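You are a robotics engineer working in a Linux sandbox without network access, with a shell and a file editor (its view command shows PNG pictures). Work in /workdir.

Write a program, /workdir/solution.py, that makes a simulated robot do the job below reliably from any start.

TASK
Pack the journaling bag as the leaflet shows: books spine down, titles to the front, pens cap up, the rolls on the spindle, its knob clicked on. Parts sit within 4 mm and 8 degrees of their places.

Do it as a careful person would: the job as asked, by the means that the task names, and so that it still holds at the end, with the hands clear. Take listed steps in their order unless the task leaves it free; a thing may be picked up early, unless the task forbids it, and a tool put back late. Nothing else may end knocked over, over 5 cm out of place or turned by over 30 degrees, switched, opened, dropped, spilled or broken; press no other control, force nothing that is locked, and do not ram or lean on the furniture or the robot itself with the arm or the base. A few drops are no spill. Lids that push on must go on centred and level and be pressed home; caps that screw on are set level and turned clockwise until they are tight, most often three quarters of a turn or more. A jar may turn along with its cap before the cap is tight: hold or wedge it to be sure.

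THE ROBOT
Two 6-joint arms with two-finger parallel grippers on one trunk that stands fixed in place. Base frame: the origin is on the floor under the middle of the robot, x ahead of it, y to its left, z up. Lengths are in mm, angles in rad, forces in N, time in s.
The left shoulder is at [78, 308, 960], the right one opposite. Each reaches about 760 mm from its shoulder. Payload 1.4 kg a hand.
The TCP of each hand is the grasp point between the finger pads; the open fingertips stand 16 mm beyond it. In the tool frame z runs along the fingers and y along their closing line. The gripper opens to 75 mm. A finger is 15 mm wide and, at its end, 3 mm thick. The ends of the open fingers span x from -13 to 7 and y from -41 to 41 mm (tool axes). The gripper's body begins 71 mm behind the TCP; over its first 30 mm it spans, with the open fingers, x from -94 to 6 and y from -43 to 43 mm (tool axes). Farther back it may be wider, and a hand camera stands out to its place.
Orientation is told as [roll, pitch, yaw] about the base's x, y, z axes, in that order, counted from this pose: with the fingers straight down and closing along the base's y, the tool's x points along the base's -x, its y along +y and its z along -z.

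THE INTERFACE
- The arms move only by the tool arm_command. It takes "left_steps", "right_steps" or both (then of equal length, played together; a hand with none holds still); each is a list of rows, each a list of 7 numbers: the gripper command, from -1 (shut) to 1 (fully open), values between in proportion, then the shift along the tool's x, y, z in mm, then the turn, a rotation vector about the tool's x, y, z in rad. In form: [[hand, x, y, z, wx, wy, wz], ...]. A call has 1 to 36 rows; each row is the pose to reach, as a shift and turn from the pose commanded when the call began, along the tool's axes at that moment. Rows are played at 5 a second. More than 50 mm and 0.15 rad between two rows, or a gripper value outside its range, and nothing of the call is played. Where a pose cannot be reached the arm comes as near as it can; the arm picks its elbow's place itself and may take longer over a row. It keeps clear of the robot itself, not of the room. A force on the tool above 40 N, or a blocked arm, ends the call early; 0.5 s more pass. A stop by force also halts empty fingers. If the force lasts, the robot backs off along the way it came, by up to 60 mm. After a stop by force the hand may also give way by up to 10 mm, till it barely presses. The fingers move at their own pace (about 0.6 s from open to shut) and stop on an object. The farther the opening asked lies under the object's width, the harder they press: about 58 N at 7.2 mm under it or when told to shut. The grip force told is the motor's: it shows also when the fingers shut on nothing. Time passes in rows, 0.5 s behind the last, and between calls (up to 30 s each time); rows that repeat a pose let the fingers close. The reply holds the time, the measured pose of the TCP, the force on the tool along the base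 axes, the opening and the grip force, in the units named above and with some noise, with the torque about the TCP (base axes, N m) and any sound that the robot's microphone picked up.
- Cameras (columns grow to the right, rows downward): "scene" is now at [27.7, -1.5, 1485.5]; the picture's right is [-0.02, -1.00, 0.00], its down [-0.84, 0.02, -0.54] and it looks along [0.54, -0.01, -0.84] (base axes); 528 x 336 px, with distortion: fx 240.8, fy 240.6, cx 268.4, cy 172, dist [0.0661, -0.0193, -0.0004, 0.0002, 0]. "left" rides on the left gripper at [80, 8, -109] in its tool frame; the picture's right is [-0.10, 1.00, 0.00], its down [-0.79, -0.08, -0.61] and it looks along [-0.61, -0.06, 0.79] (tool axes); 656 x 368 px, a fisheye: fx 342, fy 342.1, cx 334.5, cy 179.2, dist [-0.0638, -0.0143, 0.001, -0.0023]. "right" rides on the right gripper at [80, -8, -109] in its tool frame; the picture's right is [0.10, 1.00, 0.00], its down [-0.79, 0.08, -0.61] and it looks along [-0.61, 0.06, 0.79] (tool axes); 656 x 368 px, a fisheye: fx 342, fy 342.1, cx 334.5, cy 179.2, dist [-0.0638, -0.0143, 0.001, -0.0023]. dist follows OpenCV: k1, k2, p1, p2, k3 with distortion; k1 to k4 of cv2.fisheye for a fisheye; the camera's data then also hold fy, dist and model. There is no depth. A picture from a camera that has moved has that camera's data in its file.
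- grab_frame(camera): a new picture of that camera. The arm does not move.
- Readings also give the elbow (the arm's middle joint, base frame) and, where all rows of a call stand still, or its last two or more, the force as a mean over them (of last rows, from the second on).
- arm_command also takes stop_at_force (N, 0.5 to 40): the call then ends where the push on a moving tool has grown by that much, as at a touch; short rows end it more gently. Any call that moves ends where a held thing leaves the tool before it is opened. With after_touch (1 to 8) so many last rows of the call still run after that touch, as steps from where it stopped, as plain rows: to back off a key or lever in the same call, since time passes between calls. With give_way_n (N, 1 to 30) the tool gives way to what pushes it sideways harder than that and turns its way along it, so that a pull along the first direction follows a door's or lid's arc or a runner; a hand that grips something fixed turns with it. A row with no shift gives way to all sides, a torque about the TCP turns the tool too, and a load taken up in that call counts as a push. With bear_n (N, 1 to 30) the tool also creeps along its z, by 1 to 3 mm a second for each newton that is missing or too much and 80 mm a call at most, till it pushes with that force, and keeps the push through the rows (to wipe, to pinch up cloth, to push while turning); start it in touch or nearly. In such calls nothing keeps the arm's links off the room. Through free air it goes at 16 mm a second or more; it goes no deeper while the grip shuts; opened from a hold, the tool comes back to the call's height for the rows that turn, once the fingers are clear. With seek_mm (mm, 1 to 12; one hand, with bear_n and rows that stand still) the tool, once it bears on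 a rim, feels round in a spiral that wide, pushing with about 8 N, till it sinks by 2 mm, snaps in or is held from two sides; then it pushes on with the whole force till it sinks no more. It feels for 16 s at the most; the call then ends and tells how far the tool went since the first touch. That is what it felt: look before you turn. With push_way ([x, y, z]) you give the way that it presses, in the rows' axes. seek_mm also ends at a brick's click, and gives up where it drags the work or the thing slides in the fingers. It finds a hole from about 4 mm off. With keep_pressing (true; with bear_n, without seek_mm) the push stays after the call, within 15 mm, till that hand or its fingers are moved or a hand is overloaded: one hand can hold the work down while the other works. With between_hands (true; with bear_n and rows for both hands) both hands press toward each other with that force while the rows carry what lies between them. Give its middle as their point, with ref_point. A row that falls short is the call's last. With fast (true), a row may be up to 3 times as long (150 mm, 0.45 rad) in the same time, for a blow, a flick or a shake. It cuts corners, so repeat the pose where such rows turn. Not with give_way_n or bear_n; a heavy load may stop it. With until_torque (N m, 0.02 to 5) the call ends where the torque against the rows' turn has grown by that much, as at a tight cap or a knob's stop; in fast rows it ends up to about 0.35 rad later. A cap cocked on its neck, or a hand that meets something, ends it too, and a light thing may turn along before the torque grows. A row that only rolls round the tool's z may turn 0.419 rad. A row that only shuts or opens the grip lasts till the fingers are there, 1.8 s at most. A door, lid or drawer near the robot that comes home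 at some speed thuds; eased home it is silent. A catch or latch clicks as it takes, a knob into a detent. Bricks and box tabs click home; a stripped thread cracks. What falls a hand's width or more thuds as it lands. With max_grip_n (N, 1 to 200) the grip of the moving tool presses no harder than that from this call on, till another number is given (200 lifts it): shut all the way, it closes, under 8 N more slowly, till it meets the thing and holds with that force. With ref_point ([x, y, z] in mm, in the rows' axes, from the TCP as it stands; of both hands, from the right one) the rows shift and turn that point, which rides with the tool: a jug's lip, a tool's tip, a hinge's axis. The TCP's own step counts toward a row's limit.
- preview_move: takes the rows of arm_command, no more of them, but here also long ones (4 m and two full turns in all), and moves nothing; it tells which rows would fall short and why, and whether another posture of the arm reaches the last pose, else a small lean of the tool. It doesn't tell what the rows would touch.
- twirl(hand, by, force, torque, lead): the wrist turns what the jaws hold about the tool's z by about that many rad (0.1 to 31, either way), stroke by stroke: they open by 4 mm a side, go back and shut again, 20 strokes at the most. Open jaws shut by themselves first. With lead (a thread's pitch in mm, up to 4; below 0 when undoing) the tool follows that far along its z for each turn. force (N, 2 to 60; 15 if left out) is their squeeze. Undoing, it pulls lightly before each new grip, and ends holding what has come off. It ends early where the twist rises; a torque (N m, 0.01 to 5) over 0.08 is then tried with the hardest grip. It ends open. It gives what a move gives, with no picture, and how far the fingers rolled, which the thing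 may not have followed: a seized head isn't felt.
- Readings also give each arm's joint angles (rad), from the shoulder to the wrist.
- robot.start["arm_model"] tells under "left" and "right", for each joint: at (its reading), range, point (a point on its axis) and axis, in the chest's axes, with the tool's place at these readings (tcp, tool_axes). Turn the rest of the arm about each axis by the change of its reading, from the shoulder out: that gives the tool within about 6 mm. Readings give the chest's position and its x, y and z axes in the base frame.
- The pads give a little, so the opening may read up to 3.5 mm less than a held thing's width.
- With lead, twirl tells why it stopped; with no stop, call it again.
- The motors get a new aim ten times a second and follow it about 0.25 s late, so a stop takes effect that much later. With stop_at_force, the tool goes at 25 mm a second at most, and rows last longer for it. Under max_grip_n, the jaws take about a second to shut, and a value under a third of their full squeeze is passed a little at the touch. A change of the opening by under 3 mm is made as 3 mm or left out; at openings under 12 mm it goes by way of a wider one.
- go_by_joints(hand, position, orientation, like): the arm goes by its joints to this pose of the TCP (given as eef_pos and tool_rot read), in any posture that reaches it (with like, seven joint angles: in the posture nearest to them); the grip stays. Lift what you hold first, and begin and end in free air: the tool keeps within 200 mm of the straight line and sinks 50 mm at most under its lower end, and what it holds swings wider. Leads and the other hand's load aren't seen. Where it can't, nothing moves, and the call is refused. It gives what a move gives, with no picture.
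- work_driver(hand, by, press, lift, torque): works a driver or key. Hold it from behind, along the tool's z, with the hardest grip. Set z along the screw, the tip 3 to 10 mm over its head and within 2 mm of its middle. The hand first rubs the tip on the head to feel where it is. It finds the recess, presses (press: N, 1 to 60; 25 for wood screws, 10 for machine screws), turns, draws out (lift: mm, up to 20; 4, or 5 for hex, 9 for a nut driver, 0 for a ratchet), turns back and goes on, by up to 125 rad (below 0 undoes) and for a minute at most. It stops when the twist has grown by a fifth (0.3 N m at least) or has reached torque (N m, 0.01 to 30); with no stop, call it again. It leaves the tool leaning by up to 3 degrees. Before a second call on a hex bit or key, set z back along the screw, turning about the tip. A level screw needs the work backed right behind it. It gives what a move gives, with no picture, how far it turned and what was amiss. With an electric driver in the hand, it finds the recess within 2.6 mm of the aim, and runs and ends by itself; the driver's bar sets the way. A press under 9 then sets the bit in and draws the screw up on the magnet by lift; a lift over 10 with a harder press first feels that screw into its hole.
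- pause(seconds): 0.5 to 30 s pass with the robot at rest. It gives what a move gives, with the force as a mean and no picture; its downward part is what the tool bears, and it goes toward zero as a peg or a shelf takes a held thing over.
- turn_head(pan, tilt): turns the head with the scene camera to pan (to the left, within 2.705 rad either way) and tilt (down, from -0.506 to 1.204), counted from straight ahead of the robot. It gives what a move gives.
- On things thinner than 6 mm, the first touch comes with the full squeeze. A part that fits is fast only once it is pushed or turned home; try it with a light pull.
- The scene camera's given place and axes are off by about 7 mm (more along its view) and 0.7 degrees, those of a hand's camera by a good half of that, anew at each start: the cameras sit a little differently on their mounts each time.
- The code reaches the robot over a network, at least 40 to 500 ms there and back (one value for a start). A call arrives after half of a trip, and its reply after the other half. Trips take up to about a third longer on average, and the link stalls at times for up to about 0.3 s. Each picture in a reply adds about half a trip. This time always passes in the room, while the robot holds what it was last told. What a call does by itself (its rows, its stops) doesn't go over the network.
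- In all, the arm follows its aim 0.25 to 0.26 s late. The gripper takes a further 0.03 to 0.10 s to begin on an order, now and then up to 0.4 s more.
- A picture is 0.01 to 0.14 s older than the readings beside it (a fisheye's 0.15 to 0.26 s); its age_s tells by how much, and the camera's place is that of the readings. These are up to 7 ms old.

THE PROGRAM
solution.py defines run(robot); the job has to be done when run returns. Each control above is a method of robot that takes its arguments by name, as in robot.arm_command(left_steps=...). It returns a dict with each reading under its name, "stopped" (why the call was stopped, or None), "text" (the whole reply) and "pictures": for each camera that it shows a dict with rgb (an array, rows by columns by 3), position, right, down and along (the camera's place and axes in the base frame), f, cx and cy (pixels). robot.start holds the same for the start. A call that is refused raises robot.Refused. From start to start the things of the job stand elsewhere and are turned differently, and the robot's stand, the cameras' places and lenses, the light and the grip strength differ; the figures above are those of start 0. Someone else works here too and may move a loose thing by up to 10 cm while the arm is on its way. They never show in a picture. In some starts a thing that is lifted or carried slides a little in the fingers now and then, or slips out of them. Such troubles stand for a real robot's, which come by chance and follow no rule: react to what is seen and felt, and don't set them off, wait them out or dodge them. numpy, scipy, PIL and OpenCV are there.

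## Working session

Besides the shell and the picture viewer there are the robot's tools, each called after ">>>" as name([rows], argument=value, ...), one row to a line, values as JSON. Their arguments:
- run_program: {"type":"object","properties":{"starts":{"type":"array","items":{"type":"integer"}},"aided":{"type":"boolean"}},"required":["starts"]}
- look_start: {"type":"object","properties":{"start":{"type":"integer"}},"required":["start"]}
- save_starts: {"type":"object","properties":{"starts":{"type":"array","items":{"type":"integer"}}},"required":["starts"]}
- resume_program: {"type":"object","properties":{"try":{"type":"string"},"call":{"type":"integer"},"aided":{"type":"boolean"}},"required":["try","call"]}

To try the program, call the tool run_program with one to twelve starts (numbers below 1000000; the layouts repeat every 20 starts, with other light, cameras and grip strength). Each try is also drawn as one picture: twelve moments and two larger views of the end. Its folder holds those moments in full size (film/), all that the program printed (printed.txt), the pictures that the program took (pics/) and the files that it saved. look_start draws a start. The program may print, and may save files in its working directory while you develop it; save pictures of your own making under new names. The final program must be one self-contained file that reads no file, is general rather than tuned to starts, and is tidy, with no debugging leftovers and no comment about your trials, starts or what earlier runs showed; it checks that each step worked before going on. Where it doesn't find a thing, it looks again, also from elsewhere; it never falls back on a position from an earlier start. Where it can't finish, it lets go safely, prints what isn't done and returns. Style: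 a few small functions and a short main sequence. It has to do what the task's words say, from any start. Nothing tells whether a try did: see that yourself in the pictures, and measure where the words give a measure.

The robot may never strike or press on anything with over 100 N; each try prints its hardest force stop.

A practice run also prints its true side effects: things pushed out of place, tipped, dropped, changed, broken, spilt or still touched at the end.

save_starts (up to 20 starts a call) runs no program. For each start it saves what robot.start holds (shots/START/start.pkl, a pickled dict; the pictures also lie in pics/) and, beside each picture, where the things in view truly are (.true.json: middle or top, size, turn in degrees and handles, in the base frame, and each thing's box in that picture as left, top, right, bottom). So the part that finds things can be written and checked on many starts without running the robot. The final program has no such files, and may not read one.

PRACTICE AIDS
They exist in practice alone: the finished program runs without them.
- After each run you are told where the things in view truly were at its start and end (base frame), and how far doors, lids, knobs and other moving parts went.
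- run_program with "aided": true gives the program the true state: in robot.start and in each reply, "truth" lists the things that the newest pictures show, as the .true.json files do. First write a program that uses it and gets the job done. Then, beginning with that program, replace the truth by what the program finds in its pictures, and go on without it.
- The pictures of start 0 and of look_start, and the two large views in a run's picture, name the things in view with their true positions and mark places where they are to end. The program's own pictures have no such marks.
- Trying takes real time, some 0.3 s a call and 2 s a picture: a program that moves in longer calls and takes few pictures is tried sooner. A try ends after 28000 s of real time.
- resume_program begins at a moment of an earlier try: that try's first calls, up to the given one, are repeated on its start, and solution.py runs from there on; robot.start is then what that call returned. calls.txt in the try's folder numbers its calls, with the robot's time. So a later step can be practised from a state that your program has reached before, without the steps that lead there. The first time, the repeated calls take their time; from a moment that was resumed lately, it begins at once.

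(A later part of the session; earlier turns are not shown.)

```bash
cd /workdir; cat src/p6*.py src/p7*.py
```

```text
# ---------------------------------------------------------------- driving an arm

JOINT_RANGE = np.array([[-2.5, -1.45, 0.45, -1.41, 0.1, -1.98], [2.9, 2.0, 2.9, 1.41, 3.04, 1.98]])
FRICTION = np.array([4, 15, 9, 7, 6, 6]) / 1000     # how far each joint trails its command
SAG = np.array([10, 20, 15, 30, 30, 15]) / 1000      # the most that it hangs back beyond that
STIFFNESS = np.array([80, 80, 80, 10, 10, 10])       # N m per rad
STRETCH = np.array([0, -0.5, 1, -0.5, 0, 0])         # with a straight elbow, the joints move the tool least this way
CAMERA_SPREAD = np.array([2, 2, 4, 0.005, 0.005, 0.005])
WIDE_OPEN = 75.0
PAD = 8.0           # the middle of the finger pads lies this far beyond the TCP


class Mishap(Exception):
    """A step did not go as it should; `thing` is the one whose place is in doubt since."""

    def __init__(self, message, thing=None):
        super().__init__(message)
        self.thing = thing


class Missed(Mishap):
    """A thing is not where it was thought to be."""

    def __init__(self, thing):
        super().__init__(f'the {thing.name} is not where it was', thing)


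def way_along(poses):
    """The way gone along a row of poses; a turn counts as at the end of a long lever."""
    steps = step_of(inverse(poses[:-1]) @ poses[1:])
    return np.r_[0, np.cumsum(np.maximum(np.linalg.norm(steps[:, :3], axis=1), 330 * np.linalg.norm(steps[:, 3:], axis=1)))]


class Arm(ArmModel):
    """An arm with its gripper and camera. The joint angles last commanded, `aim`, lead those
    that are meant by the `trail` of friction and by the `sag` that is left."""

    def __init__(self, robot, belief, name):
        super().__init__(belief, 1 if name == 'right' else -1)
        self.robot, self.name, self.parked = robot, name, False
        self.held, self.gripped, self.slipped, self.snapped = None, 0.0, False, False
        self.note(robot.start)
        self.mount = inverse(forward(self.side, self.joints)) @ given_pose(robot.start['pictures'][name])
        self.camera = Node(belief, self.mount, CAMERA_SPREAD, self)
        self.asked = WIDE_OPEN
        self.sync()

    @property
    def shape(self):
        return gripper_shape(self.side, round(self.opening, 1))

    @property
    def meant(self):
        return self.aim - self.trail - self.sag

    @property
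    def range(self):
        """The joints' range as they read it; the wrist's stop lies where it truly is."""
        return JOINT_RANGE - np.eye(6)[3] * max(self.errors[3], -0.04)

    @property
    def has_dropped(self):
        return self.slipped and not self.snapped

    def leeway(self, joints):
        return np.minimum(joints - self.range[0], self.range[1] - joints).min(-1)

    def sync(self):
        """Set the robot's command, which rows count from, to where the arm is."""
        self.aim, self.trail, self.sag, self.astray = self.joints, np.zeros(6), np.zeros(6), True
        position, orientation, like = [self.reply[f'{self.name}_{key}'] for key in ('eef_pos', 'tool_rot', 'joint angles')]
        with contextlib.suppress(self.robot.Refused):
            self.note(self.robot.go_by_joints(hand=self.name, position=position, orientation=orientation, like=like))
            self.astray, self.trail = False, self.aim - self.joints

    def forget(self):
        self.absorb(self.USUAL - self.errors)
        self.belief.fade(self.slots, self.SPREAD)
        self.camera.put(self.mount, CAMERA_SPREAD, self)

    def unload(self):
        self.held.shape = self.held.free_shape
        self.held, self.slipped, self.snapped = None, False, False
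        self.trail, self.sag = self.aim - self.joints, np.zeros(6)

    def note(self, reply):
        reading = shift(*reply[self.name + '_eef_pos'])
        reading[:3, :3] = Rotation.from_euler('xyz', reply[self.name + '_tool_rot']).as_matrix()
        self.read(reading @ DOWN)
        self.reply, self.opening = reply, reply[self.name + '_gripper_width']
        self.force = np.array(reply[self.name + '_force'])
        if self.held:
            self.slipped |= self.opening < 0.6 * self.gripped or 'left the tool' in (reply['stopped'] or '')
            self.snapped |= self.held.name == 'knob' and any(sound in str(reply.get('heard')) for sound in ('snap', 'click'))

    def play(self, path, **options):
        """Command joint angles row by row, with more rows where a step is too long. Tells whether all were played."""
        path = np.vstack([self.aim, path])
        while len(long := np.flatnonzero(np.diff(way_along(forward(self.side, path))) > 48)):
            path = np.insert(path, long + 1, (path[long] + path[long + 1]) / 2, axis=0)
        for rows in np.array_split(path[1:], (len(path) + 34) // 36):
            steps = step_of(inverse(forward(self.side, self.aim)) @ forward(self.side, rows))
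            steps = np.c_[np.full(len(rows), self.asked / WIDE_OPEN * 2 - 1), steps]
            self.note(self.robot.arm_command(**{self.name + '_steps': steps.tolist()}, **options))
            self.aim, cut_short = rows[-1], self.reply['stopped'] or 'out of reach' in self.reply['text']
            if cut_short or self.astray:
                self.sync()
            if cut_short:
                return False
        return True

    def paced(self, path, pace):
        """Rows along a path of joint angles, `pace` apart, that start and end gently."""
        path = np.vstack([self.meant, path])
        way = way_along(forward(self.side, path)) + 1e-6 * np.arange(len(path))
        count = int(way[-1] / pace) + 3
        speed = np.minimum(np.minimum(np.arange(count), np.arange(count)[::-1]) + 1, 3)
        return np.stack([np.interp(np.cumsum(speed) / speed.sum() * way[-1], way, joint) for joint in path.T], 1)

    def follow(self, path, pace=32.0, touching=False, drive=0.0):
        """Go along a path of joint angles, with each joint led by as much as it trails, the way it moves or
        is driven. Unless the tool is to touch something, it has to get there, and what it falls short by is learnt."""
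        rows, leads = self.paced(np.clip(path, *self.range), pace), []
        for move in np.diff(np.vstack([self.meant, rows]), axis=0):
            self.trail = np.clip(self.trail + 3 * move + drive, -FRICTION, FRICTION)
            leads.append(self.trail + self.sag)
        rows = rows + leads
        played = self.play(np.vstack([rows, rows[-1]]))
        if self.has_dropped:
            raise Mishap(f'the {self.held.name} has slipped out')
        if not played and not self.snapped:
            raise Mishap(f'the {self.name} arm was stopped')
        if not touching:
            if np.linalg.norm((forward(self.side, self.meant) - forward(self.side, self.joints))[:3, 3]) > (32 if self.held else 22):
                raise Mishap(f'the {self.name} arm is held up')
            idle = STRETCH * np.exp(-(2 * self.joints[2] - 0.5) ** 2) / (STRETCH @ STRETCH)
            lag = self.aim - self.joints - idle * ((self.meant - self.joints) @ STRETCH)
            self.trail = np.where(np.abs(self.trail) < FRICTION, np.clip(lag - self.sag, -FRICTION, FRICTION), self.trail)
            self.sag = np.clip(self.sag + 0.75 * (lag - self.trail - self.sag), -SAG, SAG)
            self.trail = lag - self.sag

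    def give(self, joints, point, forces):
        """How far the command has to lead the joints for a point of the tool to push with some forces."""
        spots = apply(forward(self.side, joints[:, None] + 1e-3 * np.eye(7, 6, -1)), [point])[..., 0, :]
        return dot(spots[:, 1:] - spots[:, :1], forces[:, None]) / STIFFNESS

    def set_grip(self, opening, **options):
        self.asked = float(np.clip(opening, 0, WIDE_OPEN))
        self.play(np.tile(self.aim, (3, 1)), **options)

    def photo(self):
        picture = self.robot.grab_frame(camera=self.name)['pictures'][self.name]
        self.read(given_pose(picture) @ inverse(self.mount))
        return picture


# ---------------------------------------------------------------- keeping clear of things

MARGIN = 22.0       # the room kept round the hand on its way
LEANS = np.linspace(0, 1, 30) ** 2


@dataclass
class Block:
    """A box to keep clear of: its frame, its low and high corner, and the radius of its upright edges."""
    pose: np.ndarray
    low: tuple
    high: tuple
    rounding: float = 0.0

    def room(self, balls):
        middle, half = apply(self.pose, [np.add(self.low, self.high) / 2])[0], np.subtract(self.high, self.low) / 2
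        extent = np.abs(self.pose[:3, :3]) @ half + 40
        near = np.flatnonzero(balls[:, 2] - balls[:, 3] < middle[2] + extent[2])
        for axis in (1, 0):
            near = near[np.abs(balls[near, axis] - middle[axis]) - balls[near, 3] < extent[axis]]
        x, y, z = (np.abs((balls[near, :3] - middle) @ self.pose[:3, :3]) - half + (self.rounding, self.rounding, 0)).T
        return near, beyond(beyond(x, y) - self.rounding, z) - balls[near, 3]


TABLE = Block(np.eye(4), (160, -2000, 0), (2000, 2000, TABLE_Z))
TRUNK = [Block(np.eye(4), (-200, -450, 0), (178, 450, 882)), Block(np.eye(4), (-70, -50, 0), (30, 50, 1600), 50),
         *[Block(shift(60, y), (-55, -55, 0), (55, 55, 1000), 55) for y in (-300, 300)]]


def blocks_of(thing):
    """Blocks that hold a thing; the bag's are its deck, walls and spindle."""
    if thing.name == 'leaflet':
        return [Block(thing.pose @ pose, (0, 0, 0), size) for pose, size, _ in LEAFLET]
    bodies = thing.shape.solids[1:-1] if thing.name == 'bag' else [thing.shape]
    return [Block(thing.pose, body.low * (1, 1, 0), body.high, (body.high - body.low)[:2].min() / 2 * body.round) for body in bodies]


class Clutter:
    """Whatever else stands on the table: the space that no view has shown to be empty."""
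    LOW, HIGH, CELL = np.array([240, -800, TABLE_Z + 10]), np.array([900, 800, TABLE_Z + 240]), 10
    TALLEST = 17        # in cells

    def __init__(self):
        self.points = np.stack(np.meshgrid(*map(np.arange, self.LOW, self.HIGH, [self.CELL] * 3), indexing='ij'), -1)
        self.seen, self.empty = np.zeros((2, *self.points.shape[:3]), np.int16)
        self.vacant = np.zeros(self.points.shape[:2], bool)
        self.update([])

    def carve(self, view):
        """Count as empty what lies before a known thing or the bare table; clutter is paler or less red than that."""
        points = apply(inverse(view.pose), self.points.reshape(len(self.points), -1, 3))
        pixels, tones = view.project(points), layers_of(view)[2]
        depth = view.depth_at(pixels)
        seen = (depth + 15 > np.linalg.norm(points, axis=-1)) & view.shows(pixels)
        table = lookup(tones, pixels)[:, ::self.seen.shape[2]][(seen & (depth == FAR))[:, ::self.seen.shape[2]]]
        if len(table) < 300:
            return
        paler, redder, yellower = np.moveaxis(tones - np.median(table, 0), -1, 0)
        bare = cv2.erode(np.uint8((redder + yellower > -0.3 + 0.6 * np.maximum(paler - 0.3, 0)) & (redder < 0.7)), np.ones((5, 5)))
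        self.seen += seen.reshape(self.seen.shape)
        self.empty += (seen & ((depth < FAR) | (lookup(bare, pixels) > 0))).reshape(self.seen.shape)

    def update(self, blocks):
        """Work out how far it is to the clutter from everywhere; the blocks of known things are no part of it."""
        ground = np.pad(self.points[:, :, :1], ((0, 0), (0, 0), (0, 0), (0, 1)))
        self.vacant |= clearance(ground, blocks) < 22
        solid = (self.empty < 2) & (3 * self.empty <= self.seen)
        heights = np.cumprod(ndimage.uniform_filter(solid.astype(np.float32), 3) > 0.4, -1).sum(-1) * ~self.vacant
        heights = ndimage.grey_opening(ndimage.grey_closing(np.minimum(heights, self.TALLEST), 3), 3)
        free = np.arange(solid.shape[2]) >= heights[..., None]
        self.distances = ndimage.distance_transform_edt(free) * self.CELL - self.CELL / 2 if not free.all() else FAR * free

    def room(self, balls):
        inside = np.clip(balls[:, :3], self.LOW, self.HIGH)
        distance = ndimage.map_coordinates(self.distances, (inside - self.LOW).T / self.CELL, order=1, mode='nearest')
        return slice(None), distance + np.linalg.norm(balls[:, :3] - inside, axis=1) - balls[:, 3]


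def clearance(balls, obstacles):
    """The least room between sets of balls (x, y, z, radius) and obstacles; more than 40 mm counts as 40."""
    flat = balls.reshape(-1, 4).astype(np.float32)
    room = np.full(len(flat), 40.0)
    for obstacle in obstacles:
        near, left = obstacle.room(flat)
        room[near] = np.minimum(room[near], left)
    return room.reshape(balls.shape[:-1]).min(-1, initial=40.0)


def beyond(a, b):
    """The distance from a corner, given those from its two faces."""
    return np.hypot(np.maximum(a, 0), np.maximum(b, 0)) + np.minimum(np.maximum(a, b), 0)


@functools.cache
def hand_balls(side, opening):
    """Balls that fill the fingers, the palm, the wrist and the camera, in the tool's axes."""
    balls = []
    for z in (14.5, 10, 4, -2, -9, -17, -26, -37, -50):
        far, inner, outer = [np.interp(-z, [-cut[0] for cut in FINGER], [cut[k] for cut in FINGER]) for k in (1, 2, 3)]
        radius = (outer - inner) / 2
        balls += [(x, way * (opening / 2 + inner + radius), z, radius) for way in (-1, 1)
                  for x in np.linspace(far + radius, 6 - radius, int((6 - far) / (2 * radius + 3)) + 2)]
    balls += [(x, y, -83, 20) for x in (-76, -44, -12) for y in (-30, 0, 30)]
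    balls += [(-44, 0, -125, 40), (-44, 0, -170, 45), (80, -8 * side, -115, 26), (40, 0, -130, 20)]
    return np.array(balls)


def carried(poses, balls):
    return np.concatenate([apply(poses, balls[:, :3]), np.broadcast_to(balls[:, 3:], poses.shape[:-2] + (len(balls), 1))], -1)


def arm_balls(arm, joints, opening, load=None):
    """Balls that fill the forearm, the hand and what it holds, for each set of joint angles."""
    _, elbow, wrist, _ = link_frames(arm.side, joints)
    hand = hand_balls(arm.side, round(opening))
    if load is not None:
        skin = load.shape.skin[::len(load.shape.skin) // 150 + 1]
        hand = np.vstack([hand, np.c_[apply(load.local, skin), np.zeros(len(skin))]])
    return np.concatenate([carried(arm.true_pose(joints), hand), carried(wrist, np.array([(0, 0, 0, 50), (0, 0, -50, 50)])),
                           carried(elbow, np.array([(x, 0, 60, 50) for x in (120, 180)]))], -2)


def reach_for(arm, poses, pivot, leans):
    """Joint angles for tool poses, and how far each had to lean. Where the reach runs out, the tool
    leans outward about a pivot that rides with it, by the first of the leans that will do."""
    pivots = np.einsum('...ij,...j', poses[..., :3, :3], pivot) + poses[..., :3, 3]
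    outward = shift(*pivots.T) @ spin(2, np.arctan2(*(pivots - arm_base(arm.side)[:3, 3]).T[1::-1]))
    joints, leant = np.full((len(poses), 6), 9.0), np.zeros(len(poses))
    for lean in leans:
        short = np.flatnonzero(arm.leeway(joints) < 0)
        if len(short):
            tried = arm.joints_for(outward[short] @ spin(1, -lean) @ inverse(outward[short]) @ poses[short])
            better = arm.leeway(tried) > arm.leeway(joints[short]) - 1e-9
            joints[short[better]], leant[short[better]] = tried[better], lean
    return joints, leant


def column(arm, pose, heights):
    """Joint angles for the tool at some heights above a pose; it leans about the foot of what it holds."""
    pivot = (0, 0, PAD) if arm.held is None else arm.held.local[:3, 3]
    joints, _ = reach_for(arm, shift(z=np.array(heights, float)) @ pose, pivot, LEANS)
    return np.clip(joints, *arm.range)


def route(arm, goal, obstacles):
    """A path of joint angles up as far as needed, across, and down toward a tool pose for as long
    as there is room all round."""
    heights = np.arange(0, 300, 10.0)
    ends = [column(arm, pose, heights) for pose in (arm.true_pose(arm.meant), goal)]
    rooms = [clearance(arm_balls(arm, end, arm.asked, arm.held), obstacles) for end in ends]
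    free = [np.flatnonzero(room >= min(MARGIN, room.max())) for room in rooms]
    best = -np.inf, None
    for up, down in sorted(itertools.product(*[np.r_[levels[::3], levels[-1]] for levels in free]), key=sum):
        across = np.linspace(ends[0][up], ends[1][down], int(np.abs(ends[0][up] - ends[1][down]).max() / 0.04) + 2)
        room = clearance(arm_balls(arm, across, arm.asked, arm.held), obstacles).min()
        if room > best[0]:
            best = room, np.vstack([ends[0][:up], across, ends[1][free[1][0]:down][::-1]])
        if room >= MARGIN:
            break
    return best[1]


def vantage(arm, target, close, obstacles, used=()):
    """A tool pose whose camera sees a target clear of the fingers, from above or, for a close
    look, at a slant; if possible from elsewhere than in the views used."""
    distance, best_slant = (230, 0.5) if close else (320, 0.0)
    slant, way, roll, stretch = grid(np.radians([0, 12, 24, 36, 48, 60]), np.radians(np.arange(0, 360, 30)),
                                     np.radians(np.arange(0, 360, 24)), [1, 1.2, 1.45]).T
    sights = shift(*target) @ spin(2, way) @ spin(1, slant) @ spin(2, roll) @ DOWN @ shift(z=-distance * stretch)
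    poses = sights @ spin(1, 0.3) @ shift(*-arm.mount[:3, 3])
    joints = arm.joints_for(poses)
    able = np.flatnonzero(arm.leeway(joints) > 0.03)
    if not len(able):
        return None
    eyes, joints = sights[able, :3, 3], joints[able]
    lines = np.pad(np.linspace(target, eyes, 30, axis=1)[:, 3:], ((0, 0), (0, 0), (0, 1)))
    costs = 4 * (1 - np.cos(slant[able] - best_slant)) + 0.1 * joints[:, 5] ** 2 + 3 * (stretch[able] - 1)
    costs += np.maximum(MARGIN + 5 - clearance(arm_balls(arm, joints, WIDE_OPEN), obstacles), 0)
    costs += 2.5 * (clearance(lines, obstacles[2:]) < 3) + RANDOM.uniform(0, 0.3, len(costs))
    for view in used:
        costs += 2 * np.exp(-np.square(eyes - view.pose[:3, 3]).sum(1) / 110 ** 2)
    return poses[able[costs.argmin()]] if costs.min() < 12 else None


# ---------------------------------------------------------------- choosing how to hold a part

@dataclass
class Grips:
    """Ways to hold a part: the tool's poses in the part's axes, the widths gripped, and how awkward each is."""
    poses: np.ndarray
    widths: np.ndarray
    costs: np.ndarray


@functools.cache
def grips_for(shape):
    poses, widths, costs = [], [], []
    height, skin = shape.high[2], shape.skin[::len(shape.skin) // 600 + 1]
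    depths = [depth for depth in (9, 14, 22, 35, 50) if depth < height - 25] or [4]
    for turn, depth in itertools.product(spin(2, np.arange(1 if shape.round else 4) * np.pi / 2), depths):
        (length, width, _), (_, upper, _) = [np.ptp(apply(inverse(turn), shape.edges[shape.edges[:, 0, 2] > height - depth - below, 0]), axis=0)
                                             for below in (9, 0)]
        for aside, tilt in itertools.product(np.unique(np.linspace(-1, 1, 5) * (length > 60) * (length / 2 - 14)),
                                             np.radians(np.arange(-90, 91, 7.5)) if width < min(45, upper + 2) else ()):
            pose = turn @ shift(aside, 0, height - depth) @ spin(1, tilt) @ DOWN @ shift(z=-PAD)
            x, _, z = apply(inverse(pose), skin).T
            if ((z < -55) & (x > -102) & (x < 14)).any() or (np.hypot(x - 80, z + 115) < 34).any():
                continue
            foot = apply(inverse(pose), [(0, 0, 0)])[0]
            unseen = length < 60 and (80 - foot[0]) / (109 + foot[2]) < 0.17
            poses.append(pose), widths.append(width)
            costs.append(1.5 * tilt ** 2 + (aside / 55) ** 2 + 0.4 * (depth < 14) + (height - depth) / 100 + 1.5 * unseen + 0.5 * (width > 1.2 * length))
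    return Grips(np.array(poses), np.array(widths), np.array(costs))


def rate_holds(arm, grips, poses, obstacles, depth, slack, gaps=None):
    """For each grip: what it costs to hold a part at the best of some poses, `depth` down in a hole,
    with the fingers `slack` wider; that pose; and the gap by which the hand has to stay above it.
    With gaps the part is set down, without it is picked up."""
    table, clutter, *others = obstacles
    tools = (poses[None] @ grips.poses[:, None]).reshape(-1, 4, 4)
    feet, widths = np.repeat(inverse(grips.poses)[:, :3, 3], len(poses), 0), np.repeat(grips.widths.round(), len(poses))
    leans = np.array([0, 0.025, 0.05, 0.075]) * (3 if gaps is None and depth == 0 else 1)
    pivots, gaps = (np.array([0, 0, PAD]), [0]) if gaps is None else (feet, gaps)
    above, _ = reach_for(arm, shift(z=depth + 10.0) @ tools, feet, [0, leans[-1] + 0.04])
    costs = np.full((len(tools), len(gaps)), np.inf)
    for k, gap in enumerate(gaps):
        joints, lean = reach_for(arm, shift(z=gap) @ tools, pivots, leans)
        for width in np.unique(widths):
            able = (arm.leeway(joints) >= 0) & (arm.leeway(above) >= 0) & (widths == width)
            if able.any():
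                balls = arm_balls(arm, joints[able], width + slack)
                over = clearance(balls, [table])
                room = np.minimum(clearance(balls, others), np.where(over > 0, 40, over))
                costs[able, k] = (np.exp((4 - room) / 3) + 30 * (room < 0) + gap / 12 + 2.5 * lean[able] / leans[-1]
                                  + np.exp(-arm.leeway(joints[able]) / 0.08)
                                  + np.minimum(np.exp((12 - clearance(balls, [clutter])) / 6), 15))
    costs = costs.reshape(len(grips.poses), -1)
    return costs.min(1), poses[costs.argmin(1) // len(gaps)], np.array(gaps)[costs.argmin(1) % len(gaps)]
```

```bash
cd /workdir; cat src/p8*.py
```

```text
# ---------------------------------------------------------------- finding and following the things

CARRIERS = ('bag', 'rack', 'block')
WORK_AREA = (180, 780, -650, 650)
GLANCES = ((0, 1.0), (-0.5, 0.9), (0.5, 0.9), (0, 1.15))        # the head's pan and tilt
HEAD_SPREAD = np.array([5, 5, 7, 0.01, 0.01, 0.01])
SURE = 0.3          # an outline counts as found when this share of it shows


def best_first(scored):
    return sorted(scored, key=lambda entry: -entry[0])


def leading(guesses, count, apart):
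    """The best few of some scored poses, each some way apart from the better ones."""
    poses = []
    for _, pose in best_first(guesses):
        if len(poses) < count and all(np.linalg.norm(pose[:2, 3] - other[:2, 3]) >= apart for other in poses):
            poses.append(pose)
    return poses


class Room:
    """The robot and what it knows of the things before it."""

    def __init__(self, robot):
        self.robot, self.belief, self.clutter = robot, Belief(), Clutter()
        self.arms = [Arm(robot, self.belief, name) for name in ('left', 'right')]
        self.neck = Node(self.belief, np.eye(4), np.zeros(6))
        self.head = Node(self.belief, np.eye(4), HEAD_SPREAD, self.neck)
        shapes = {'bag': bag_shape(), 'rack': rack_shape(), 'block': block_shape(), 'leaflet': leaflet_shape()} | part_shapes()
        self.things = {name: Thing(self.belief, name, shape) for name, shape in shapes.items()}
        self.carriers = [self.things[name] for name in CARRIERS]
        self.large = [self.things['leaflet'], *self.carriers]
        self.just_found = []
        for name, home in homes().items():
            self.stand(self.things[name], self.things[home.carrier], home.pose)

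    def forget(self):
        """Give up all that has been learnt from the pictures."""
        self.clutter = Clutter()
        self.head.put(np.eye(4), HEAD_SPREAD, self.neck)
        for arm in self.arms:
            arm.forget()
        for thing in self.large:
            self.lose(thing)

    def stand(self, part, carrier, local):
        """Take a part to stand on the table, or on the bottom of its hole, where it can lean but little."""
        if carrier is None:
            part.put(local, sigmas(4, 0.3, 0.002, 0 if part.shape.round else 0.08))
        else:
            tips = np.minimum(0.025, 0.3 / part.shape.high[1::-1])
            part.put(local, [0.7, 0.7, 0.3, *tips, 0 if part.shape.round else 0.01], carrier)

    def known(self, without=None):
        return [thing for thing in self.things.values() if thing is not without and thing.found
                and (thing.carrier not in self.carriers or thing.carrier.found)]

    def hands(self):
        return [(arm.shape, arm.pose) for arm in self.arms]

    def scene(self, without=None):
        return [(thing.shape, thing.pose) for thing in self.known(without)]

    def blocks(self, without=None):
        return [block for thing in self.known(without) if thing.carrier not in self.arms for block in blocks_of(thing)]

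    def obstacles(self, without=None):
        """All there is to keep clear of; a thing that is lost gets a wide berth."""
        known, berth = self.known(), (100, 100, 0)
        lost = [Block(thing.pose, thing.shape.low - berth, thing.shape.high + berth) for thing in self.things.values() if thing not in known]
        return [TABLE, self.clutter, *TRUNK, *self.blocks(without), *lost]

    # Moving about

    def go(self, arm, goal):
        """Bring a tool to a pose, or as near above it as there is room, with the other arm out of the way."""
        for other in self.arms:
            if other is not arm:
                self.park(other)
        arm.parked = False
        arm.follow(route(arm, goal, self.obstacles()))

    def park(self, arm):
        if not arm.parked:
            arm.follow(route(arm, shift(190, -510 * arm.side, 1050) @ spin(2, -arm.side) @ DOWN, self.obstacles()))
            arm.parked = True

    # Following what has been found

    def fit(self, view, camera, thing, extra=np.zeros(6)):
        view.pose, view.hands = camera.pose, self.hands()
        spread = self.belief.spread_of(thing.slope_from(camera)) + covariance(extra)
        return fit_outline(view, thing.shape, thing.pose, spread, self.scene(thing), strict=thing in self.carriers)

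    def doubt(self, thing):
        """How far a thing may have been nudged, or have slid in the fingers."""
        if thing.carrier in self.arms:
            along = np.r_[thing.local[:3, 2] * (6, 0, 6), 0, 0, 0]
            return adjoint(inverse(shift(z=-PAD) @ thing.local)) @ np.c_[np.diag([1.5, 0.2, 1.5, 0.003, 0.1, 0.003]), along]
        if thing.carrier is None:
            return sigmas(5, 0, 0, 0 if thing.shape.round else 10 / thing.shape.radius ** 1.1)
        return sigmas(1, 4, 0.03, 0)

    def track(self, view, camera, thing):
        """Bring a thing's pose up to date from a view, and note there whether it is shown or missed."""
        fit, held = self.fit(view, camera, thing), thing.carrier in self.arms
        if fit.length < 60:
            return
        if held or fit.quality < SURE + 0.17:
            other = self.fit(view, camera, thing, self.doubt(thing))
            needed = max(SURE + 0.05, (1.15 if held else 1.25) * fit.quality, fit.quality + 0.08)
            if other.quality > needed and other.length > min(2 * thing.shape.radius + 60, 300):
                thing.loosen(self.doubt(thing))
                fit = other
        as_expected = np.abs(fit.step * (1, 1, 1, 100, 100, 100)).max() < 3
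        if fit.quality > SURE and not as_expected:
            self.belief.fuse(thing.slope_from(camera), fit.info, fit.pull, final=False)
            fit = self.fit(view, camera, thing)
        leniency = 0.5 if thing in self.just_found else 0.8 if thing.name in (*CARRIERS, 'knob') else 1
        if fit.quality > SURE * (leniency if as_expected else 1):
            self.belief.fuse(thing.slope_from(camera), fit.info, fit.pull)
            view.shown.append(thing)
        elif fit.length > 3 * thing.shape.radius:
            view.missed.append(thing)

    def look(self, arm, *parts):
        """Take a picture with a hand's camera and follow in it the carriers, some parts and the loose things."""
        view = View(arm.photo(), arm.camera.pose, self.hands())
        known = self.known()
        for thing in dict.fromkeys([*self.carriers, *parts, *[thing for thing in known if thing.carrier is None]]):
            if thing in known:
                self.track(view, arm.camera, thing)
        return view

    def look_at(self, target, used=(), *parts, close=False):
        """Look at a point with the nearer of the hands that can, or with the empty one."""
        for arm in sorted(self.arms, key=lambda arm: np.linalg.norm(arm_base(arm.side)[:3, 3] - target) + 150 * arm.parked + 500 * bool(arm.held)):
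            pose = vantage(arm, target, close, self.obstacles(), used)
            if pose is not None:
                self.go(arm, pose)
                return self.chart(self.look(arm, *parts))
        raise Mishap('there is no way to look there')

    def glance(self, pan, tilt):
        """Take a picture with the head's camera, with both arms out of the way."""
        for arm in self.arms:
            self.park(arm)
        self.robot.turn_head(pan=pan, tilt=tilt)
        picture = self.robot.grab_frame(camera='scene')['pictures']['scene']
        self.neck.put(given_pose(picture), HEAD_SPREAD / 4)
        return View(picture, self.head.pose, self.hands())

    def chart(self, view):
        view.screen(self.scene())
        self.clutter.carve(view)
        self.clutter.update(self.blocks())
        return view

    # Finding things

    def find_large(self, things):
        """Find those of some large things that are missing, as the head sees them with what they hold. Returns the views."""
        views = []
        for glance in GLANCES:
            missing = [thing for thing in things if not thing.found]
            if missing:
                views.append(self.glance(*glance))
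                for thing in missing:
                    self.find_with_load(views[-1], thing)
                self.chart(views[-1])
        return views

    def find_with_load(self, view, carrier):
        parts = [part for part in self.things.values() if part.found and part.carrier is carrier]
        shape = Shape(*carrier.shape.solids, *[solid.moved(part.local) for part in parts for solid in part.shape.solids])
        view.screen(self.scene())
        headings, needed = (np.arange(-138, -41, 12), 0.5) if carrier.name == 'leaflet' else (np.arange(0, 360, 12), SURE)
        guesses = search(view, shape, WORK_AREA, spin(2, np.radians(headings)), 220, FAR)
        spread = covariance(sigmas(12, 7, 0.012, 0.1))
        fit, pose = max([(fit_outline(view, shape, pose, spread, self.scene()), pose) for pose in leading(guesses, 12, 0)],
                        key=lambda entry: entry[0].quality)
        if fit.quality > needed:
            pose = pose @ pose_of(fit.step)
            carrier.put(on_table(*pose[:2, 3], heading(pose)), sigmas(15, 0.3, 0.002, 0.05))
            self.track(view, self.head, carrier)

    def calibrate(self, arm):
        """Learn the errors of an arm and its camera from views of its fingers and of the carriers."""
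        views = []
        for name in ('bag', 'bag', 'rack' if arm.side < 0 else 'block', 'bag'):
            pose = vantage(arm, self.things[name].pose[:3, 3] + (0, 0, 50), False, self.obstacles(), views)
            if pose is None:
                continue
            self.go(arm, pose)
            if not views:
                slope = -adjoint(arm.camera.local) @ arm.camera.slope_from(arm)
                fit = fit_outline(View(arm.photo(), arm.camera.pose, []), arm.shape, arm.pose, self.belief.spread_of(slope), [])
                if fit.quality > SURE:
                    self.belief.fuse(slope, fit.info, fit.pull)
            views.append(self.chart(self.look(arm)))
        return views

    def sweep(self, spots, views, most):
        """Look over some spots of the table, each time where they have been seen least well. Adds to the views."""
        spots = spots[clearance(np.pad(spots, ((0, 0), (0, 1)))[:, None], self.blocks()) > 14]
        nearness = np.exp(-np.square(spots[:, None] - spots).sum(-1) / 70 ** 2)
        need = 1 - sum((view.sharpness(spots) for view in views), np.zeros(len(spots)))
        for _ in range(most if len(spots) else 0):
            urge = nearness @ np.maximum(need, 0) / nearness.sum(1).max()
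            if urge.max() < 0.12:
                break
            views.append(self.look_at(spots[urge.argmax()], views[-3:]))
            need -= views[-1].sharpness(spots) + 0.5 * nearness[urge.argmax()]

    def surroundings(self, centres, reach, level=0.0):
        spots = grid(np.arange(*WORK_AREA[:2], 25.0), np.arange(*WORK_AREA[2:], 25.0), [TABLE_Z + level + 16])
        offsets = (spots[:, None, :2] - np.array(centres)[:, :2]) / reach
        return spots[(np.linalg.norm(offsets, axis=-1) < 1).any(1)]

    def survey(self):
        """Find the carriers and get to know both arms while looking over the table. Returns the hands' views."""
        self.forget()
        before, views = self.find_large(self.large)[0], []
        if not all(carrier.found for carrier in self.carriers):
            raise Mishap('the bag, the rack or the block is not to be seen')
        spots = self.surroundings([carrier.pose[:3, 3] for carrier in self.carriers], (190, 290))
        for arm in self.arms:
            own = self.calibrate(arm)[1:]
            self.sweep(spots[(spots[:, 1] - self.carriers[0].pose[1, 3]) * arm.side < 0], own, 7)
            views += own
        after = self.glance(*GLANCES[0])
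        for carrier in self.carriers:
            if sameness(before, after, apply(carrier.pose, carrier.shape.skin[::20])) < 0.9:
                raise Missed(carrier)
        return views

    def judge(self, part, views, pose):
        """Appraise a part near a pose. The knob is as brown as the table, so the run of its edges counts as well."""
        if part.name != 'knob':
            return appraise(views, part.shape, pose, self.scene())
        traced, pose = retrace(views, lit_knob_shape(), pose)
        return (traced + appraise(views, lit_knob_shape(), pose, self.scene())[0]) / 2, pose

    def is_free(self, part, pose):
        """Whether a part could stand at a pose: on something, and not within anything."""
        below, middle = np.pad(apply(pose, [(0, 0, -8), part.shape.centre]), ((0, 0), (0, 1)))[:, None]
        return clearance(below, [TABLE, *self.blocks()]) < 0 and clearance(middle, self.blocks()) > 2

    def find_parts(self, parts, views, level=0.0):
        """Find parts that stand at a level above the table in some views: the large ones first, and of those alike the plainest."""
        guesses = {part: [] for part in parts}
        for view, part in itertools.product(views, parts):
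            stances = shift(z=level) @ spin(2, np.arange(0, 2 * np.pi / places()[part.name].turns - 0.01, np.pi / 4))
            shape, cell, pattern = (lit_knob_shape(), 70, Trace) if part.name == 'knob' else (part.shape, 100, Patch)
            guesses[part] += search(view, shape, WORK_AREA, stances, cell, 520, pattern)
        for radius in sorted({part.shape.radius for part in parts}, reverse=True):
            ranked = []
            for part in [part for part in parts if part.shape.radius == radius]:
                free = leading([guess for guess in guesses[part] if self.is_free(part, guess[1])], 12, 20)
                ranked += best_first([(*self.judge(part, views, pose), part) for pose in free])[:3]
            for score, pose, part in best_first(ranked):
                if not part.found and self.is_free(part, pose):
                    self.settle(part, score, pose, level)

    def settle(self, part, score, pose, level):
        """Take a part to stand where it has a good score; a middling one calls for closer looks."""
        views = []
        while 0.24 < score < 0.45 and len(views) < 2:
            views.append(self.look_at(apply(pose, [part.shape.centre])[0], views, close=True))
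            seen, pose = self.judge(part, views[-1:], pose)
            score = (score + seen) / 2
        if score > 0.35:
            self.stand(part, None, shift(z=level) @ on_table(*pose[:2, 3], heading(pose)))
            self.clutter.update(self.blocks())

    def lose(self, thing):
        """Give up a thing's place; a part that has left the hand is first looked for where it stood."""
        if thing.carrier in self.arms:
            thing.carrier, thing.local = thing.rest
        thing.found = False

    def stands_at(self, part, carrier, local):
        """Tells whether a closer look shows a part at a place in a carrier, or on the table."""
        before, views = (part.carrier, part.local), []
        for _ in range(3):
            self.stand(part, carrier, local)
            views.append(self.look_at(apply(part.pose, [part.shape.centre * (1, 1, 1.6)])[0], views, part, close=True))
            if part in views[-1].shown and carrier not in views[-1].missed:
                return True
        (part.carrier, part.local), part.found = before, False
        if sum(carrier in view.missed for view in views) > sum(carrier in view.shown for view in views):
            raise Missed(carrier)
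        return False

    def find_again(self, part):
        """Find those of the carriers and a part that are missing."""
        self.just_found = []
        missing = [thing for thing in (*self.carriers, part) if not thing.found]
        for thing in missing:
            (self.find_part if thing is part else self.find_carrier)(thing)
        self.just_found = missing

    def find_carrier(self, carrier):
        """Find a carrier with the head. If a hand doesn't see it there too, the arms are not known as well as was thought."""
        self.find_large([carrier])
        if not carrier.found or carrier not in self.look_at(carrier.pose[:3, 3] + (0, 0, 50)).shown:
            for arm in self.arms if carrier.found else ():
                self.belief.loosen(arm.slots, 0.2 * arm.SPREAD)
            raise Mishap(f'the {carrier.name} is not to be seen', carrier)

    def find_part(self, part):
        """Look for a part: first where it was last, then ever farther round."""
        if part.ever_found and self.stands_at(part, part.carrier, part.local):
            return
        place, last, views = places()[part.name], [part.pose[:3, 3]], []
        searches = [(last, 130, 0, 4), ([carrier.pose[:3, 3] for carrier in self.carriers], (230, 330), 0, 16)]
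        if part.carrier is None and last[0][2] > TABLE_Z + RACK_Z / 2:
            searches.insert(0, (last, 110, RACK_Z, 3))
        for centres, reach, level, most in searches:
            self.sweep(self.surroundings(centres, reach, level), views, most)
            self.find_parts([part], views, level)
            if part.found or part.rest and self.stands_at(part, self.things[place.carrier], place.pose):
                return
        raise Mishap(f'the {part.name} is not to be seen')
```

```bash
cd /workdir; cat src/p9*.py
```

```text
# ---------------------------------------------------------------- planning a part's way

ASKEW = pose_of([(0, 0, 0, *tip, turn) for tip in ((0, 0), (0.15, 0), (-0.15, 0), (0, 0.15), (0, -0.15)) for turn in (0, 0.25, -0.25)])


@dataclass
class Plan:
    """Which arm takes a part, with the tool's pose in the part's axes and the width gripped, and where to."""
    cost: float
    arm: Arm
    grip: np.ndarray
    width: float
    place: Place


def turned(pose, turns):
    return pose @ spin(2, np.arange(turns) * 2 * np.pi / turns)


def depth_of(part):
    """How deep a part stands in its hole."""
    if part.carrier is None:
        return 0
    return max({'bag': DECK_Z, 'rack': RACK_Z, 'block': BLOCK_Z}[part.carrier.name] - part.local[2, 3], 0)


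def rate_picks(room, arm, part, pose, depth):
    """Where a loose part is hard to get at, the fingers may come out of square: it turns with them as they shut."""
    grips, poses = grips_for(part.shape), turned(pose, places()[part.name].turns)
    costs, square, _ = rate_holds(arm, grips, poses, room.obstacles(part), depth, 12)
    if depth or part.shape.round or (costs + grips.costs).min() < 5:
        return costs, square
    poses = poses[:, None] @ shift(z=part.shape.high[2] - 12) @ ASKEW @ shift(z=12 - part.shape.high[2])
    others, askew, _ = rate_holds(arm, grips, poses.reshape(-1, 4, 4), room.obstacles(part), 0, 16)
    return np.minimum(costs, others + 3), np.where((costs <= others + 3)[:, None, None], square, askew)


def rate_puts(room, arm, part, place, grips):
    gaps = [gap for gap in (0, 5, 10, 16, 22) if gap <= place.depth / 2]
    poses = turned(room.things[place.carrier].pose @ place.pose, place.turns)
    return rate_holds(arm, grips, poses, room.obstacles(part), place.depth, 5, gaps)


def stations(room, part):
    """Where a part can be set down on its way: where it came from, or on a free place on top of the rack."""
    if part.name in homes():
        return [homes()[part.name]]
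    spots = [shift(x, y, RACK_Z) for x in (-60, 0, 60) for y in (-38.5, 0, 37.5)]
    balls = lambda spot: np.c_[apply(room.things['rack'].pose @ spot, [(0, 0, 30)]), 28]
    turns = places()[part.name].turns
    return [Place('rack', spot @ spin(2, np.pi / 2), 0, turns) for spot in spots if clearance(balls(spot), room.blocks(part)) > 0]


def plan_move(room, part, place):
    """The next move of a part: straight to its place, or to a station if that makes the way much easier."""
    grips = grips_for(part.shape)
    picks = {arm: rate_picks(room, arm, part, part.pose, depth_of(part)) for arm in room.arms}
    puts = {arm: rate_puts(room, arm, part, place, grips)[0] for arm in room.arms}

    def plan_for(arm, target, costs):
        costs = costs + grips.costs + picks[arm][0]
        best = costs.argmin()
        return Plan(costs[best], arm, inverse(part.pose) @ picks[arm][1][best] @ grips.poses[best], grips.widths[best], target)

    plans = [plan_for(arm, place, puts[arm]) for arm in room.arms]
    for station in stations(room, part) if min(plan.cost for plan in plans) > 7 and part.name not in homes() else ():
        pose = room.things[station.carrier].pose @ station.pose
        onward = min([(grips.costs + rate_picks(room, arm, part, pose, 0)[0] + puts[arm]).min()
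                      for arm in room.arms if puts[arm].min() < 30], default=np.inf)
        plans += [plan_for(arm, station, rate_puts(room, arm, part, station, grips)[0] + onward + 3)
                  for arm in room.arms if picks[arm][0].min() < 30]
    return min(plans, key=lambda plan: plan.cost)


# ---------------------------------------------------------------- taking a part

def confirm(room, arm, *things):
    """Look with a hand at what it holds and at some things, which have to be where they are thought to be."""
    missed = room.look(arm, *things, *filter(None, [arm.held])).missed
    for thing in things:
        if thing in missed:
            raise Missed(thing)


def slide(arm, pose, height, pace, touching=False):
    """Move the tool straight up or down to a height above a pose."""
    start = arm.true_pose(arm.meant)[2, 3] - pose[2, 3]
    heights = np.linspace(start, height, int(abs(height - start) / 8) + 2)
    arm.follow(column(arm, pose, heights[1:]), pace, touching)


def widest(room, arm, part, pose, openings, spare):
    """The first of some openings that leaves the fingers room to spare at and above a pose, or else the last."""
    joints, obstacles = column(arm, pose, (0, 15, 30, 45)), room.obstacles(part)[1:]
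    roomy = [clearance(arm_balls(arm, joints, opening), obstacles).min() > spare for opening in openings[:-1]]
    return min(openings[np.argmax(roomy + [True])], WIDE_OPEN)


def pinched(arm, part):
    """A part's pose in the tool's axes once the fingers have centred it and set it square to themselves."""
    local = inverse(arm.pose) @ part.pose
    across = unit(local[1, :3] * (1, 1, 0))
    across = local[:3, :3] @ (across if part.shape.round else across.round())
    turn = unit(np.cross(across, (0, 1, 0))) * np.arccos(min(across[1], 1))
    local = shift(z=PAD) @ pose_of(np.r_[0, 0, 0, turn]) @ shift(z=-PAD) @ local
    return shift(y=-local[1, 3]) @ local


def reach(room, part, plan):
    """Bring the open fingers down round a part."""
    arm = plan.arm
    arm.asked = widest(room, arm, part, part.pose @ plan.grip, plan.width + np.array([30, 22, 16]), 6)
    room.go(arm, part.pose @ plan.grip)
    if part not in room.look(arm, part).shown and part not in room.just_found:
        raise Missed(part)
    for retreat in (12, 12, 0):
        slide(arm, part.pose @ plan.grip, 0, 14)
        room.look(arm, part)
        miss = apply(inverse(part.pose @ plan.grip) @ arm.pose, [(0, 0, PAD)])[0] - (0, 0, PAD)
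        if (np.abs(miss) < (3, 4, 4)).all() or not retreat:
            break
        slide(arm, part.pose @ plan.grip, retreat, 14)


def take(room, part, plan):
    """Grip a part and lift it clear of its hole."""
    arm, depth, local = plan.arm, depth_of(part), pinched(plan.arm, part)
    arm.set_grip(0, max_grip_n=20 if part.name in (*ROLLS, 'eraser') else 200)
    if not max(1, plan.width - 6) < arm.opening < plan.width + 4:
        raise Mishap(f'the grip on the {part.name} has failed', part)
    if part.name == 'eraser':       # it gives in the grip
        part.shape = part.shape.moved(np.diag(np.r_[((arm.opening + 0.4) / plan.width) ** np.abs(local[1, :3]).round(), 1]))
    part.rest = part.carrier, part.local
    part.put(local, adjoint(inverse(local)) * (0.8, 0.2, 0.8, 0.003, 0.012, 0.003), arm)
    arm.held, arm.gripped = part, arm.opening
    slide(arm, arm.true_pose(arm.meant), depth + 15, 10)
    confirm(room, arm)


# ---------------------------------------------------------------- setting a part into its place

LEAN, SET_BACK = 0.14, 3.0          # how far a part leans about each axis to enter its hole, and how far back its foot lands
BOOK_LEAN, BOOK_SET_BACK = 0.09, 5.0        # the same along a book
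BEAR = 3.0                          # the force that a foot bears down with
# The pulls on a foot, toward the hole and across.
DRAW = np.array([(2.7, 0), (2.7, 1), (2.7, -1), (2.7, 0)])
CIRCLE = np.array([(0, -1.8), (-1.8, 0), (0, 1.8), (0.5, 0)])


def choose_entry(insertion):
    """How a part is to lean, where its foot is to land and which way it is drawn then, so that one edge of it leads
    into the hole. A book dips one end well into its slot. The knob has the hole itself, and leans the other way."""
    part, arm, options = insertion.part, insertion.arm, []
    most = np.full(2, -LEAN) if part.name == 'knob' else LEAN * np.minimum(1, 20 / insertion.foot)
    shares = (0,) if part.name in ROLLS else (1, 0.7, 0.45, 0.2, 0)
    for angle, share in itertools.product(np.arange(1, 9, 1 if part.shape.round else 2) * np.pi / 4, shares):
        way = np.array([np.cos(angle), np.sin(angle)])
        lean, landing = np.sqrt(2) * share * most * way, -SET_BACK * insertion.firmness * share ** 0.6 * way
        if part.name in BOOKS:
            lean[0], landing[0] = BOOK_LEAN * np.sign(way[0]), -BOOK_SET_BACK * np.sign(way[0])
        joints, forced = insertion.reach_for(lean, [(*landing, 8, 1), (*-0.3 * landing, 0, 1.1)])
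        cost = np.exp((2 - insertion.room_at(joints).min()) / 2) + np.exp(-arm.leeway(joints).min() / 0.05) + 15 * forced.max()
        options.append((2 * share ** 0.7 - cost + RANDOM.uniform(0, 0.2), lean, landing, way))
    return best_first(options)[0][1:]


class Insertion:
    """A held part on its way into a place."""
    UPRIGHT = np.zeros(2)

    def __init__(self, room, arm, place):
        self.room, self.arm, self.part, self.carrier = room, arm, arm.held, room.things[place.carrier]
        held = Grips(inverse(self.part.local)[None], np.array([arm.opening]), np.zeros(1))
        (self.cost,), (pose,), (self.gap,) = rate_puts(room, arm, self.part, place, held)
        self.seat, self.depth = inverse(self.carrier.pose) @ pose, place.depth
        self.foot = np.ptp(self.part.shape.skin[self.part.shape.skin[:, 2] < 1, :2], axis=0)
        self.firmness = 1.5 if self.part.name == 'knob' else 1

    @property
    def mouth(self):
        return self.carrier.pose @ self.seat @ shift(z=self.depth)

    @property
    def tool(self):
        """The tool's pose with the part's foot in the hole's mouth."""
        return self.mouth @ inverse(self.part.local)

    @property
    def offset(self):
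        return (inverse(self.mouth) @ self.part.pose)[:3, 3]

    def reach_for(self, lean, stages):
        """Reach for some stages: the place of the foot over the mouth, and the share of the lean."""
        stages = np.array(stages, float)
        poses = self.mouth @ pose_of(np.c_[stages[:, :3], np.outer(stages[:, 3], (-lean[1], lean[0], 0))])
        return reach_for(self.arm, poses @ inverse(self.part.local), self.part.local[:3, 3], LEANS)

    def joints_for(self, lean, stages):
        return self.reach_for(lean, stages)[0]

    def room_at(self, joints):
        """The room left round the hand and the part, but for its foot."""
        balls = arm_balls(self.arm, joints, self.arm.opening, self.part)
        return clearance(balls[:, balls[-1, :, 2] > self.mouth[2, 3] + 12], [self.room.clutter, *self.room.blocks()])

    def push(self, lean, stages, pace, driven=False):
        """Go through some stages in touch; each ends with the force that the foot is to push with."""
        joints, forces = self.joints_for(lean, stages), np.array(stages, float)[:, 4:] @ self.mouth[:3, :3].T
        leads = self.arm.give(joints, self.part.local[:3, 3], forces)
        self.arm.follow(joints + leads, pace, touching=True, drive=leads[-1] * driven)

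    def hover(self, lean, landing):
        """Line the part up on the side where it has most room, and bring it down to just above its landing."""
        heights, above = np.linspace(max(self.offset[2], 14), 14, 4), max(9, 7 + np.abs(lean) @ self.foot / 2)
        ways = [[(*aside, height, 0) for height in heights] for aside in grid(*[(0, -6, 6)] * 2)]
        way = min(ways, key=lambda way: np.exp(-self.room_at(self.joints_for(lean, way)) / 4).mean() + 0.006 * np.hypot(*way[0][:2]))
        for _ in range(3):
            if np.linalg.norm(self.offset[:2] - way[0][:2]) > max(2.5, self.room_at(self.joints_for(lean, way)).min() - 4):
                self.arm.follow(self.joints_for(lean, way[:1]), 7)
        self.arm.follow(self.joints_for(lean, way + [(*landing, above, 1)]), 7)
        confirm(self.room, self.arm, self.carrier)
        return self.offset[2] < above + 9

    def draw(self, lean, way, pulls, bear):
        """Pull at the part's foot, some way and across it."""
        pulls = self.firmness * np.array(pulls) @ [way, way[::-1] * (-1, 1)]
        self.push(lean, [(0, 0, -2, 1, *pull, -bear) for pull in pulls], 5, driven=True)

    def enter(self):
        """Set the part's foot on the hole, draw it across until it drops in, and right the part. Tells whether it went in.
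        A book is not pressed down till then, since it would turn in the fingers and jam."""
        lean, landing, way = choose_entry(self)
        if not self.hover(lean, landing):
            return False
        bear = BEAR * self.firmness
        early = 0 if self.part.name in BOOKS else bear
        self.push(lean, [(*landing, height, 1, 0, 0, -force) for height, force in ((3, 0), (-2, 0), (-2, early))], 3)
        if lean.any():
            self.draw(lean, way, DRAW, early)
        else:
            confirm(self.room, self.arm, self.carrier)
            way = unit(-self.offset[:2])
            for pulls in (2 / 3 * DRAW, CIRCLE):
                if self.offset[2] > -4:
                    self.draw(lean, way, pulls, bear)
        self.push(lean, [(0, 0, -4, 0, *0.4 * bear * way * lean.any(), -bear), (0, 0, -9, 0, 0, 0, -1 - bear)], 5)
        return self.offset[2] < -min(self.depth / 2, 12)

    def sink(self):
        """Push the part down as far as the hand can go with it. Tells whether it is deep enough to drop home."""
        for extra in (0 if self.gap else 5, 12, 20):
            slide(self.arm, self.tool, self.gap - self.depth - extra, 6, touching=True)
            if self.offset[2] < self.gap - self.depth + 4:
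                return True
        return self.offset[2] + self.depth < min(self.gap + 9, max(self.depth / 2, 9))

    def press(self, force):
        self.push(self.UPRIGHT, [(0, 0, -self.depth, 0, 0, 0, -force)], 5)

    def click(self):
        """Press the part on ever harder. Tells whether it was heard to snap on, or else holds against a light pull."""
        with contextlib.suppress(Mishap):
            for force in (10, 15, 20, 26, 32):
                if not self.arm.snapped and np.linalg.norm(self.offset[:2]) < 6:
                    self.press(force)
        self.press(0.5)
        if self.arm.snapped:
            return True
        seated = self.offset[2]
        self.press(-4)
        fast = self.offset[2] < seated + 4
        self.press(0)
        return fast

    def carry_out(self):
        self.room.go(self.arm, self.tool)
        confirm(self.room, self.arm, self.carrier)
        for _ in range(6):
            entered = not self.depth or self.enter() or self.arm.snapped
            if entered and (self.click() if self.part.name == 'knob' and self.depth else self.sink()):
                return
            slide(self.arm, self.tool, max(12, self.offset[2] + 15), 7, touching=True)
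            self.part.loosen(0.3 * self.room.doubt(self.part))
        raise Mishap(f'the {self.part.name} does not go in', self.carrier)


def release(room, arm):
    """Open the fingers as wide as there is room for, and lift them clear."""
    arm.set_grip(widest(room, arm, arm.held, arm.pose, arm.opening + np.array([20, 14, 10, 7]), 2))
    arm.unload()
    slide(arm, arm.true_pose(arm.meant), 50, 12)


def put(room, insertion):
    """Set a held part into a place, let go of it and see how it stands; a knob that holds needs no look."""
    insertion.carry_out()
    arm, part, carrier = insertion.arm, insertion.part, insertion.carrier
    if insertion.depth:
        room.stand(part, carrier, insertion.seat)
    else:
        room.stand(part, None, carrier.pose @ insertion.seat)
    release(room, arm)
    if not (part.name == 'knob' and insertion.depth):
        confirm(room, arm, carrier, part)


def is_packed(part):
    place = places()[part.name]
    if not part.found or part.carrier is None or part.carrier.name != place.carrier:
        return False
    error = inverse(place.pose) @ part.local
    return np.linalg.norm(apply(error, [part.shape.centre])[0] - part.shape.centre) < 3.5 and error[2, 2] > np.cos(np.radians(7))


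# ---------------------------------------------------------------- the job

TRIES = 10
HOPELESS = 30       # a move that costs more than this would hit something
STACK = [*ROLLS, 'knob']


def recover(room, mishap):
    """Get the hands clear after a mishap, and give up the place of the thing that is in doubt."""
    print(f'Trying again: {mishap}.')
    for arm in room.arms:
        if arm.has_dropped:
            room.lose(arm.held)
            arm.unload()
    if mishap.thing:
        room.lose(mishap.thing)
    for arm in room.arms:
        if not arm.parked:
            if not arm.held and not arm.asked:
                arm.set_grip(arm.opening + 12)
            with contextlib.suppress(Mishap):
                slide(arm, arm.pose, 80, 12, touching=True)


def to_station(room, part):
    insertions = [Insertion(room, part.carrier, station) for station in stations(room, part)]
    if not insertions:
        raise Mishap(f'there is no place to set the {part.name} down')
    return min(insertions, key=lambda insertion: insertion.cost)


def pack(room, part):
    """Bring a part to its place in the bag, by way of a station if need be. Tells whether it is there."""
    plan, failures = None, 0
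    for _ in range(TRIES):
        try:
            room.find_again(part)
            if is_packed(part):
                return True
            if part.carrier not in room.arms:
                plan, failures = plan_move(room, part, places()[part.name]), 0
                if plan.cost > HOPELESS:
                    return False
                reach(room, part, plan)
                take(room, part, plan)
            insertion = Insertion(room, plan.arm, plan.place)
            put(room, insertion if failures < 2 and insertion.cost < HOPELESS else to_station(room, part))
        except Mishap as mishap:
            failures += not isinstance(mishap, Missed)
            recover(room, mishap)
    return is_packed(part)


def put_back(room, arm):
    """Get rid of a part that can't be packed: into a station, or else set down where it was picked up."""
    part = arm.held
    with contextlib.suppress(Mishap):
        room.find_again(part)
        put(room, to_station(room, part))
    if arm.held:
        carrier, local = part.rest
        tool = (local if carrier is None else carrier.pose @ local) @ inverse(part.local)
        with contextlib.suppress(Mishap):
            room.go(arm, tool)
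            slide(arm, tool, 0, 7, touching=True)
        room.lose(part)
        with contextlib.suppress(Mishap):
            release(room, arm)


def pack_all(room, names):
    """Pack some parts in their order. Those that can't be packed for now are returned."""
    left = []
    for name in names:
        if name in STACK and set(left) & set(STACK) or not pack(room, room.things[name]):
            left.append(name)
        for arm in room.arms:
            if arm.held:
                put_back(room, arm)
    return left


def find_all(room):
    """Find everything. What is learnt from a carrier that is moved meanwhile is wrong, so then it starts afresh."""
    for _ in range(4):
        try:
            views = room.survey()
        except Mishap as mishap:
            recover(room, mishap)
        else:
            return room.find_parts([room.things[name] for name in places() if name not in homes()], views)
    raise Mishap('the things can not be made out')


def run(robot):
    room, left = Room(robot), list(places())
    try:
        find_all(room)
        left = pack_all(room, pack_all(room, left))
        for arm in room.arms:
            room.park(arm)
    except Mishap as mishap:
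        print(f'Giving up: {mishap}.')
    print('Not packed: ' + ', '.join(left) if left else 'The bag is packed.')
```

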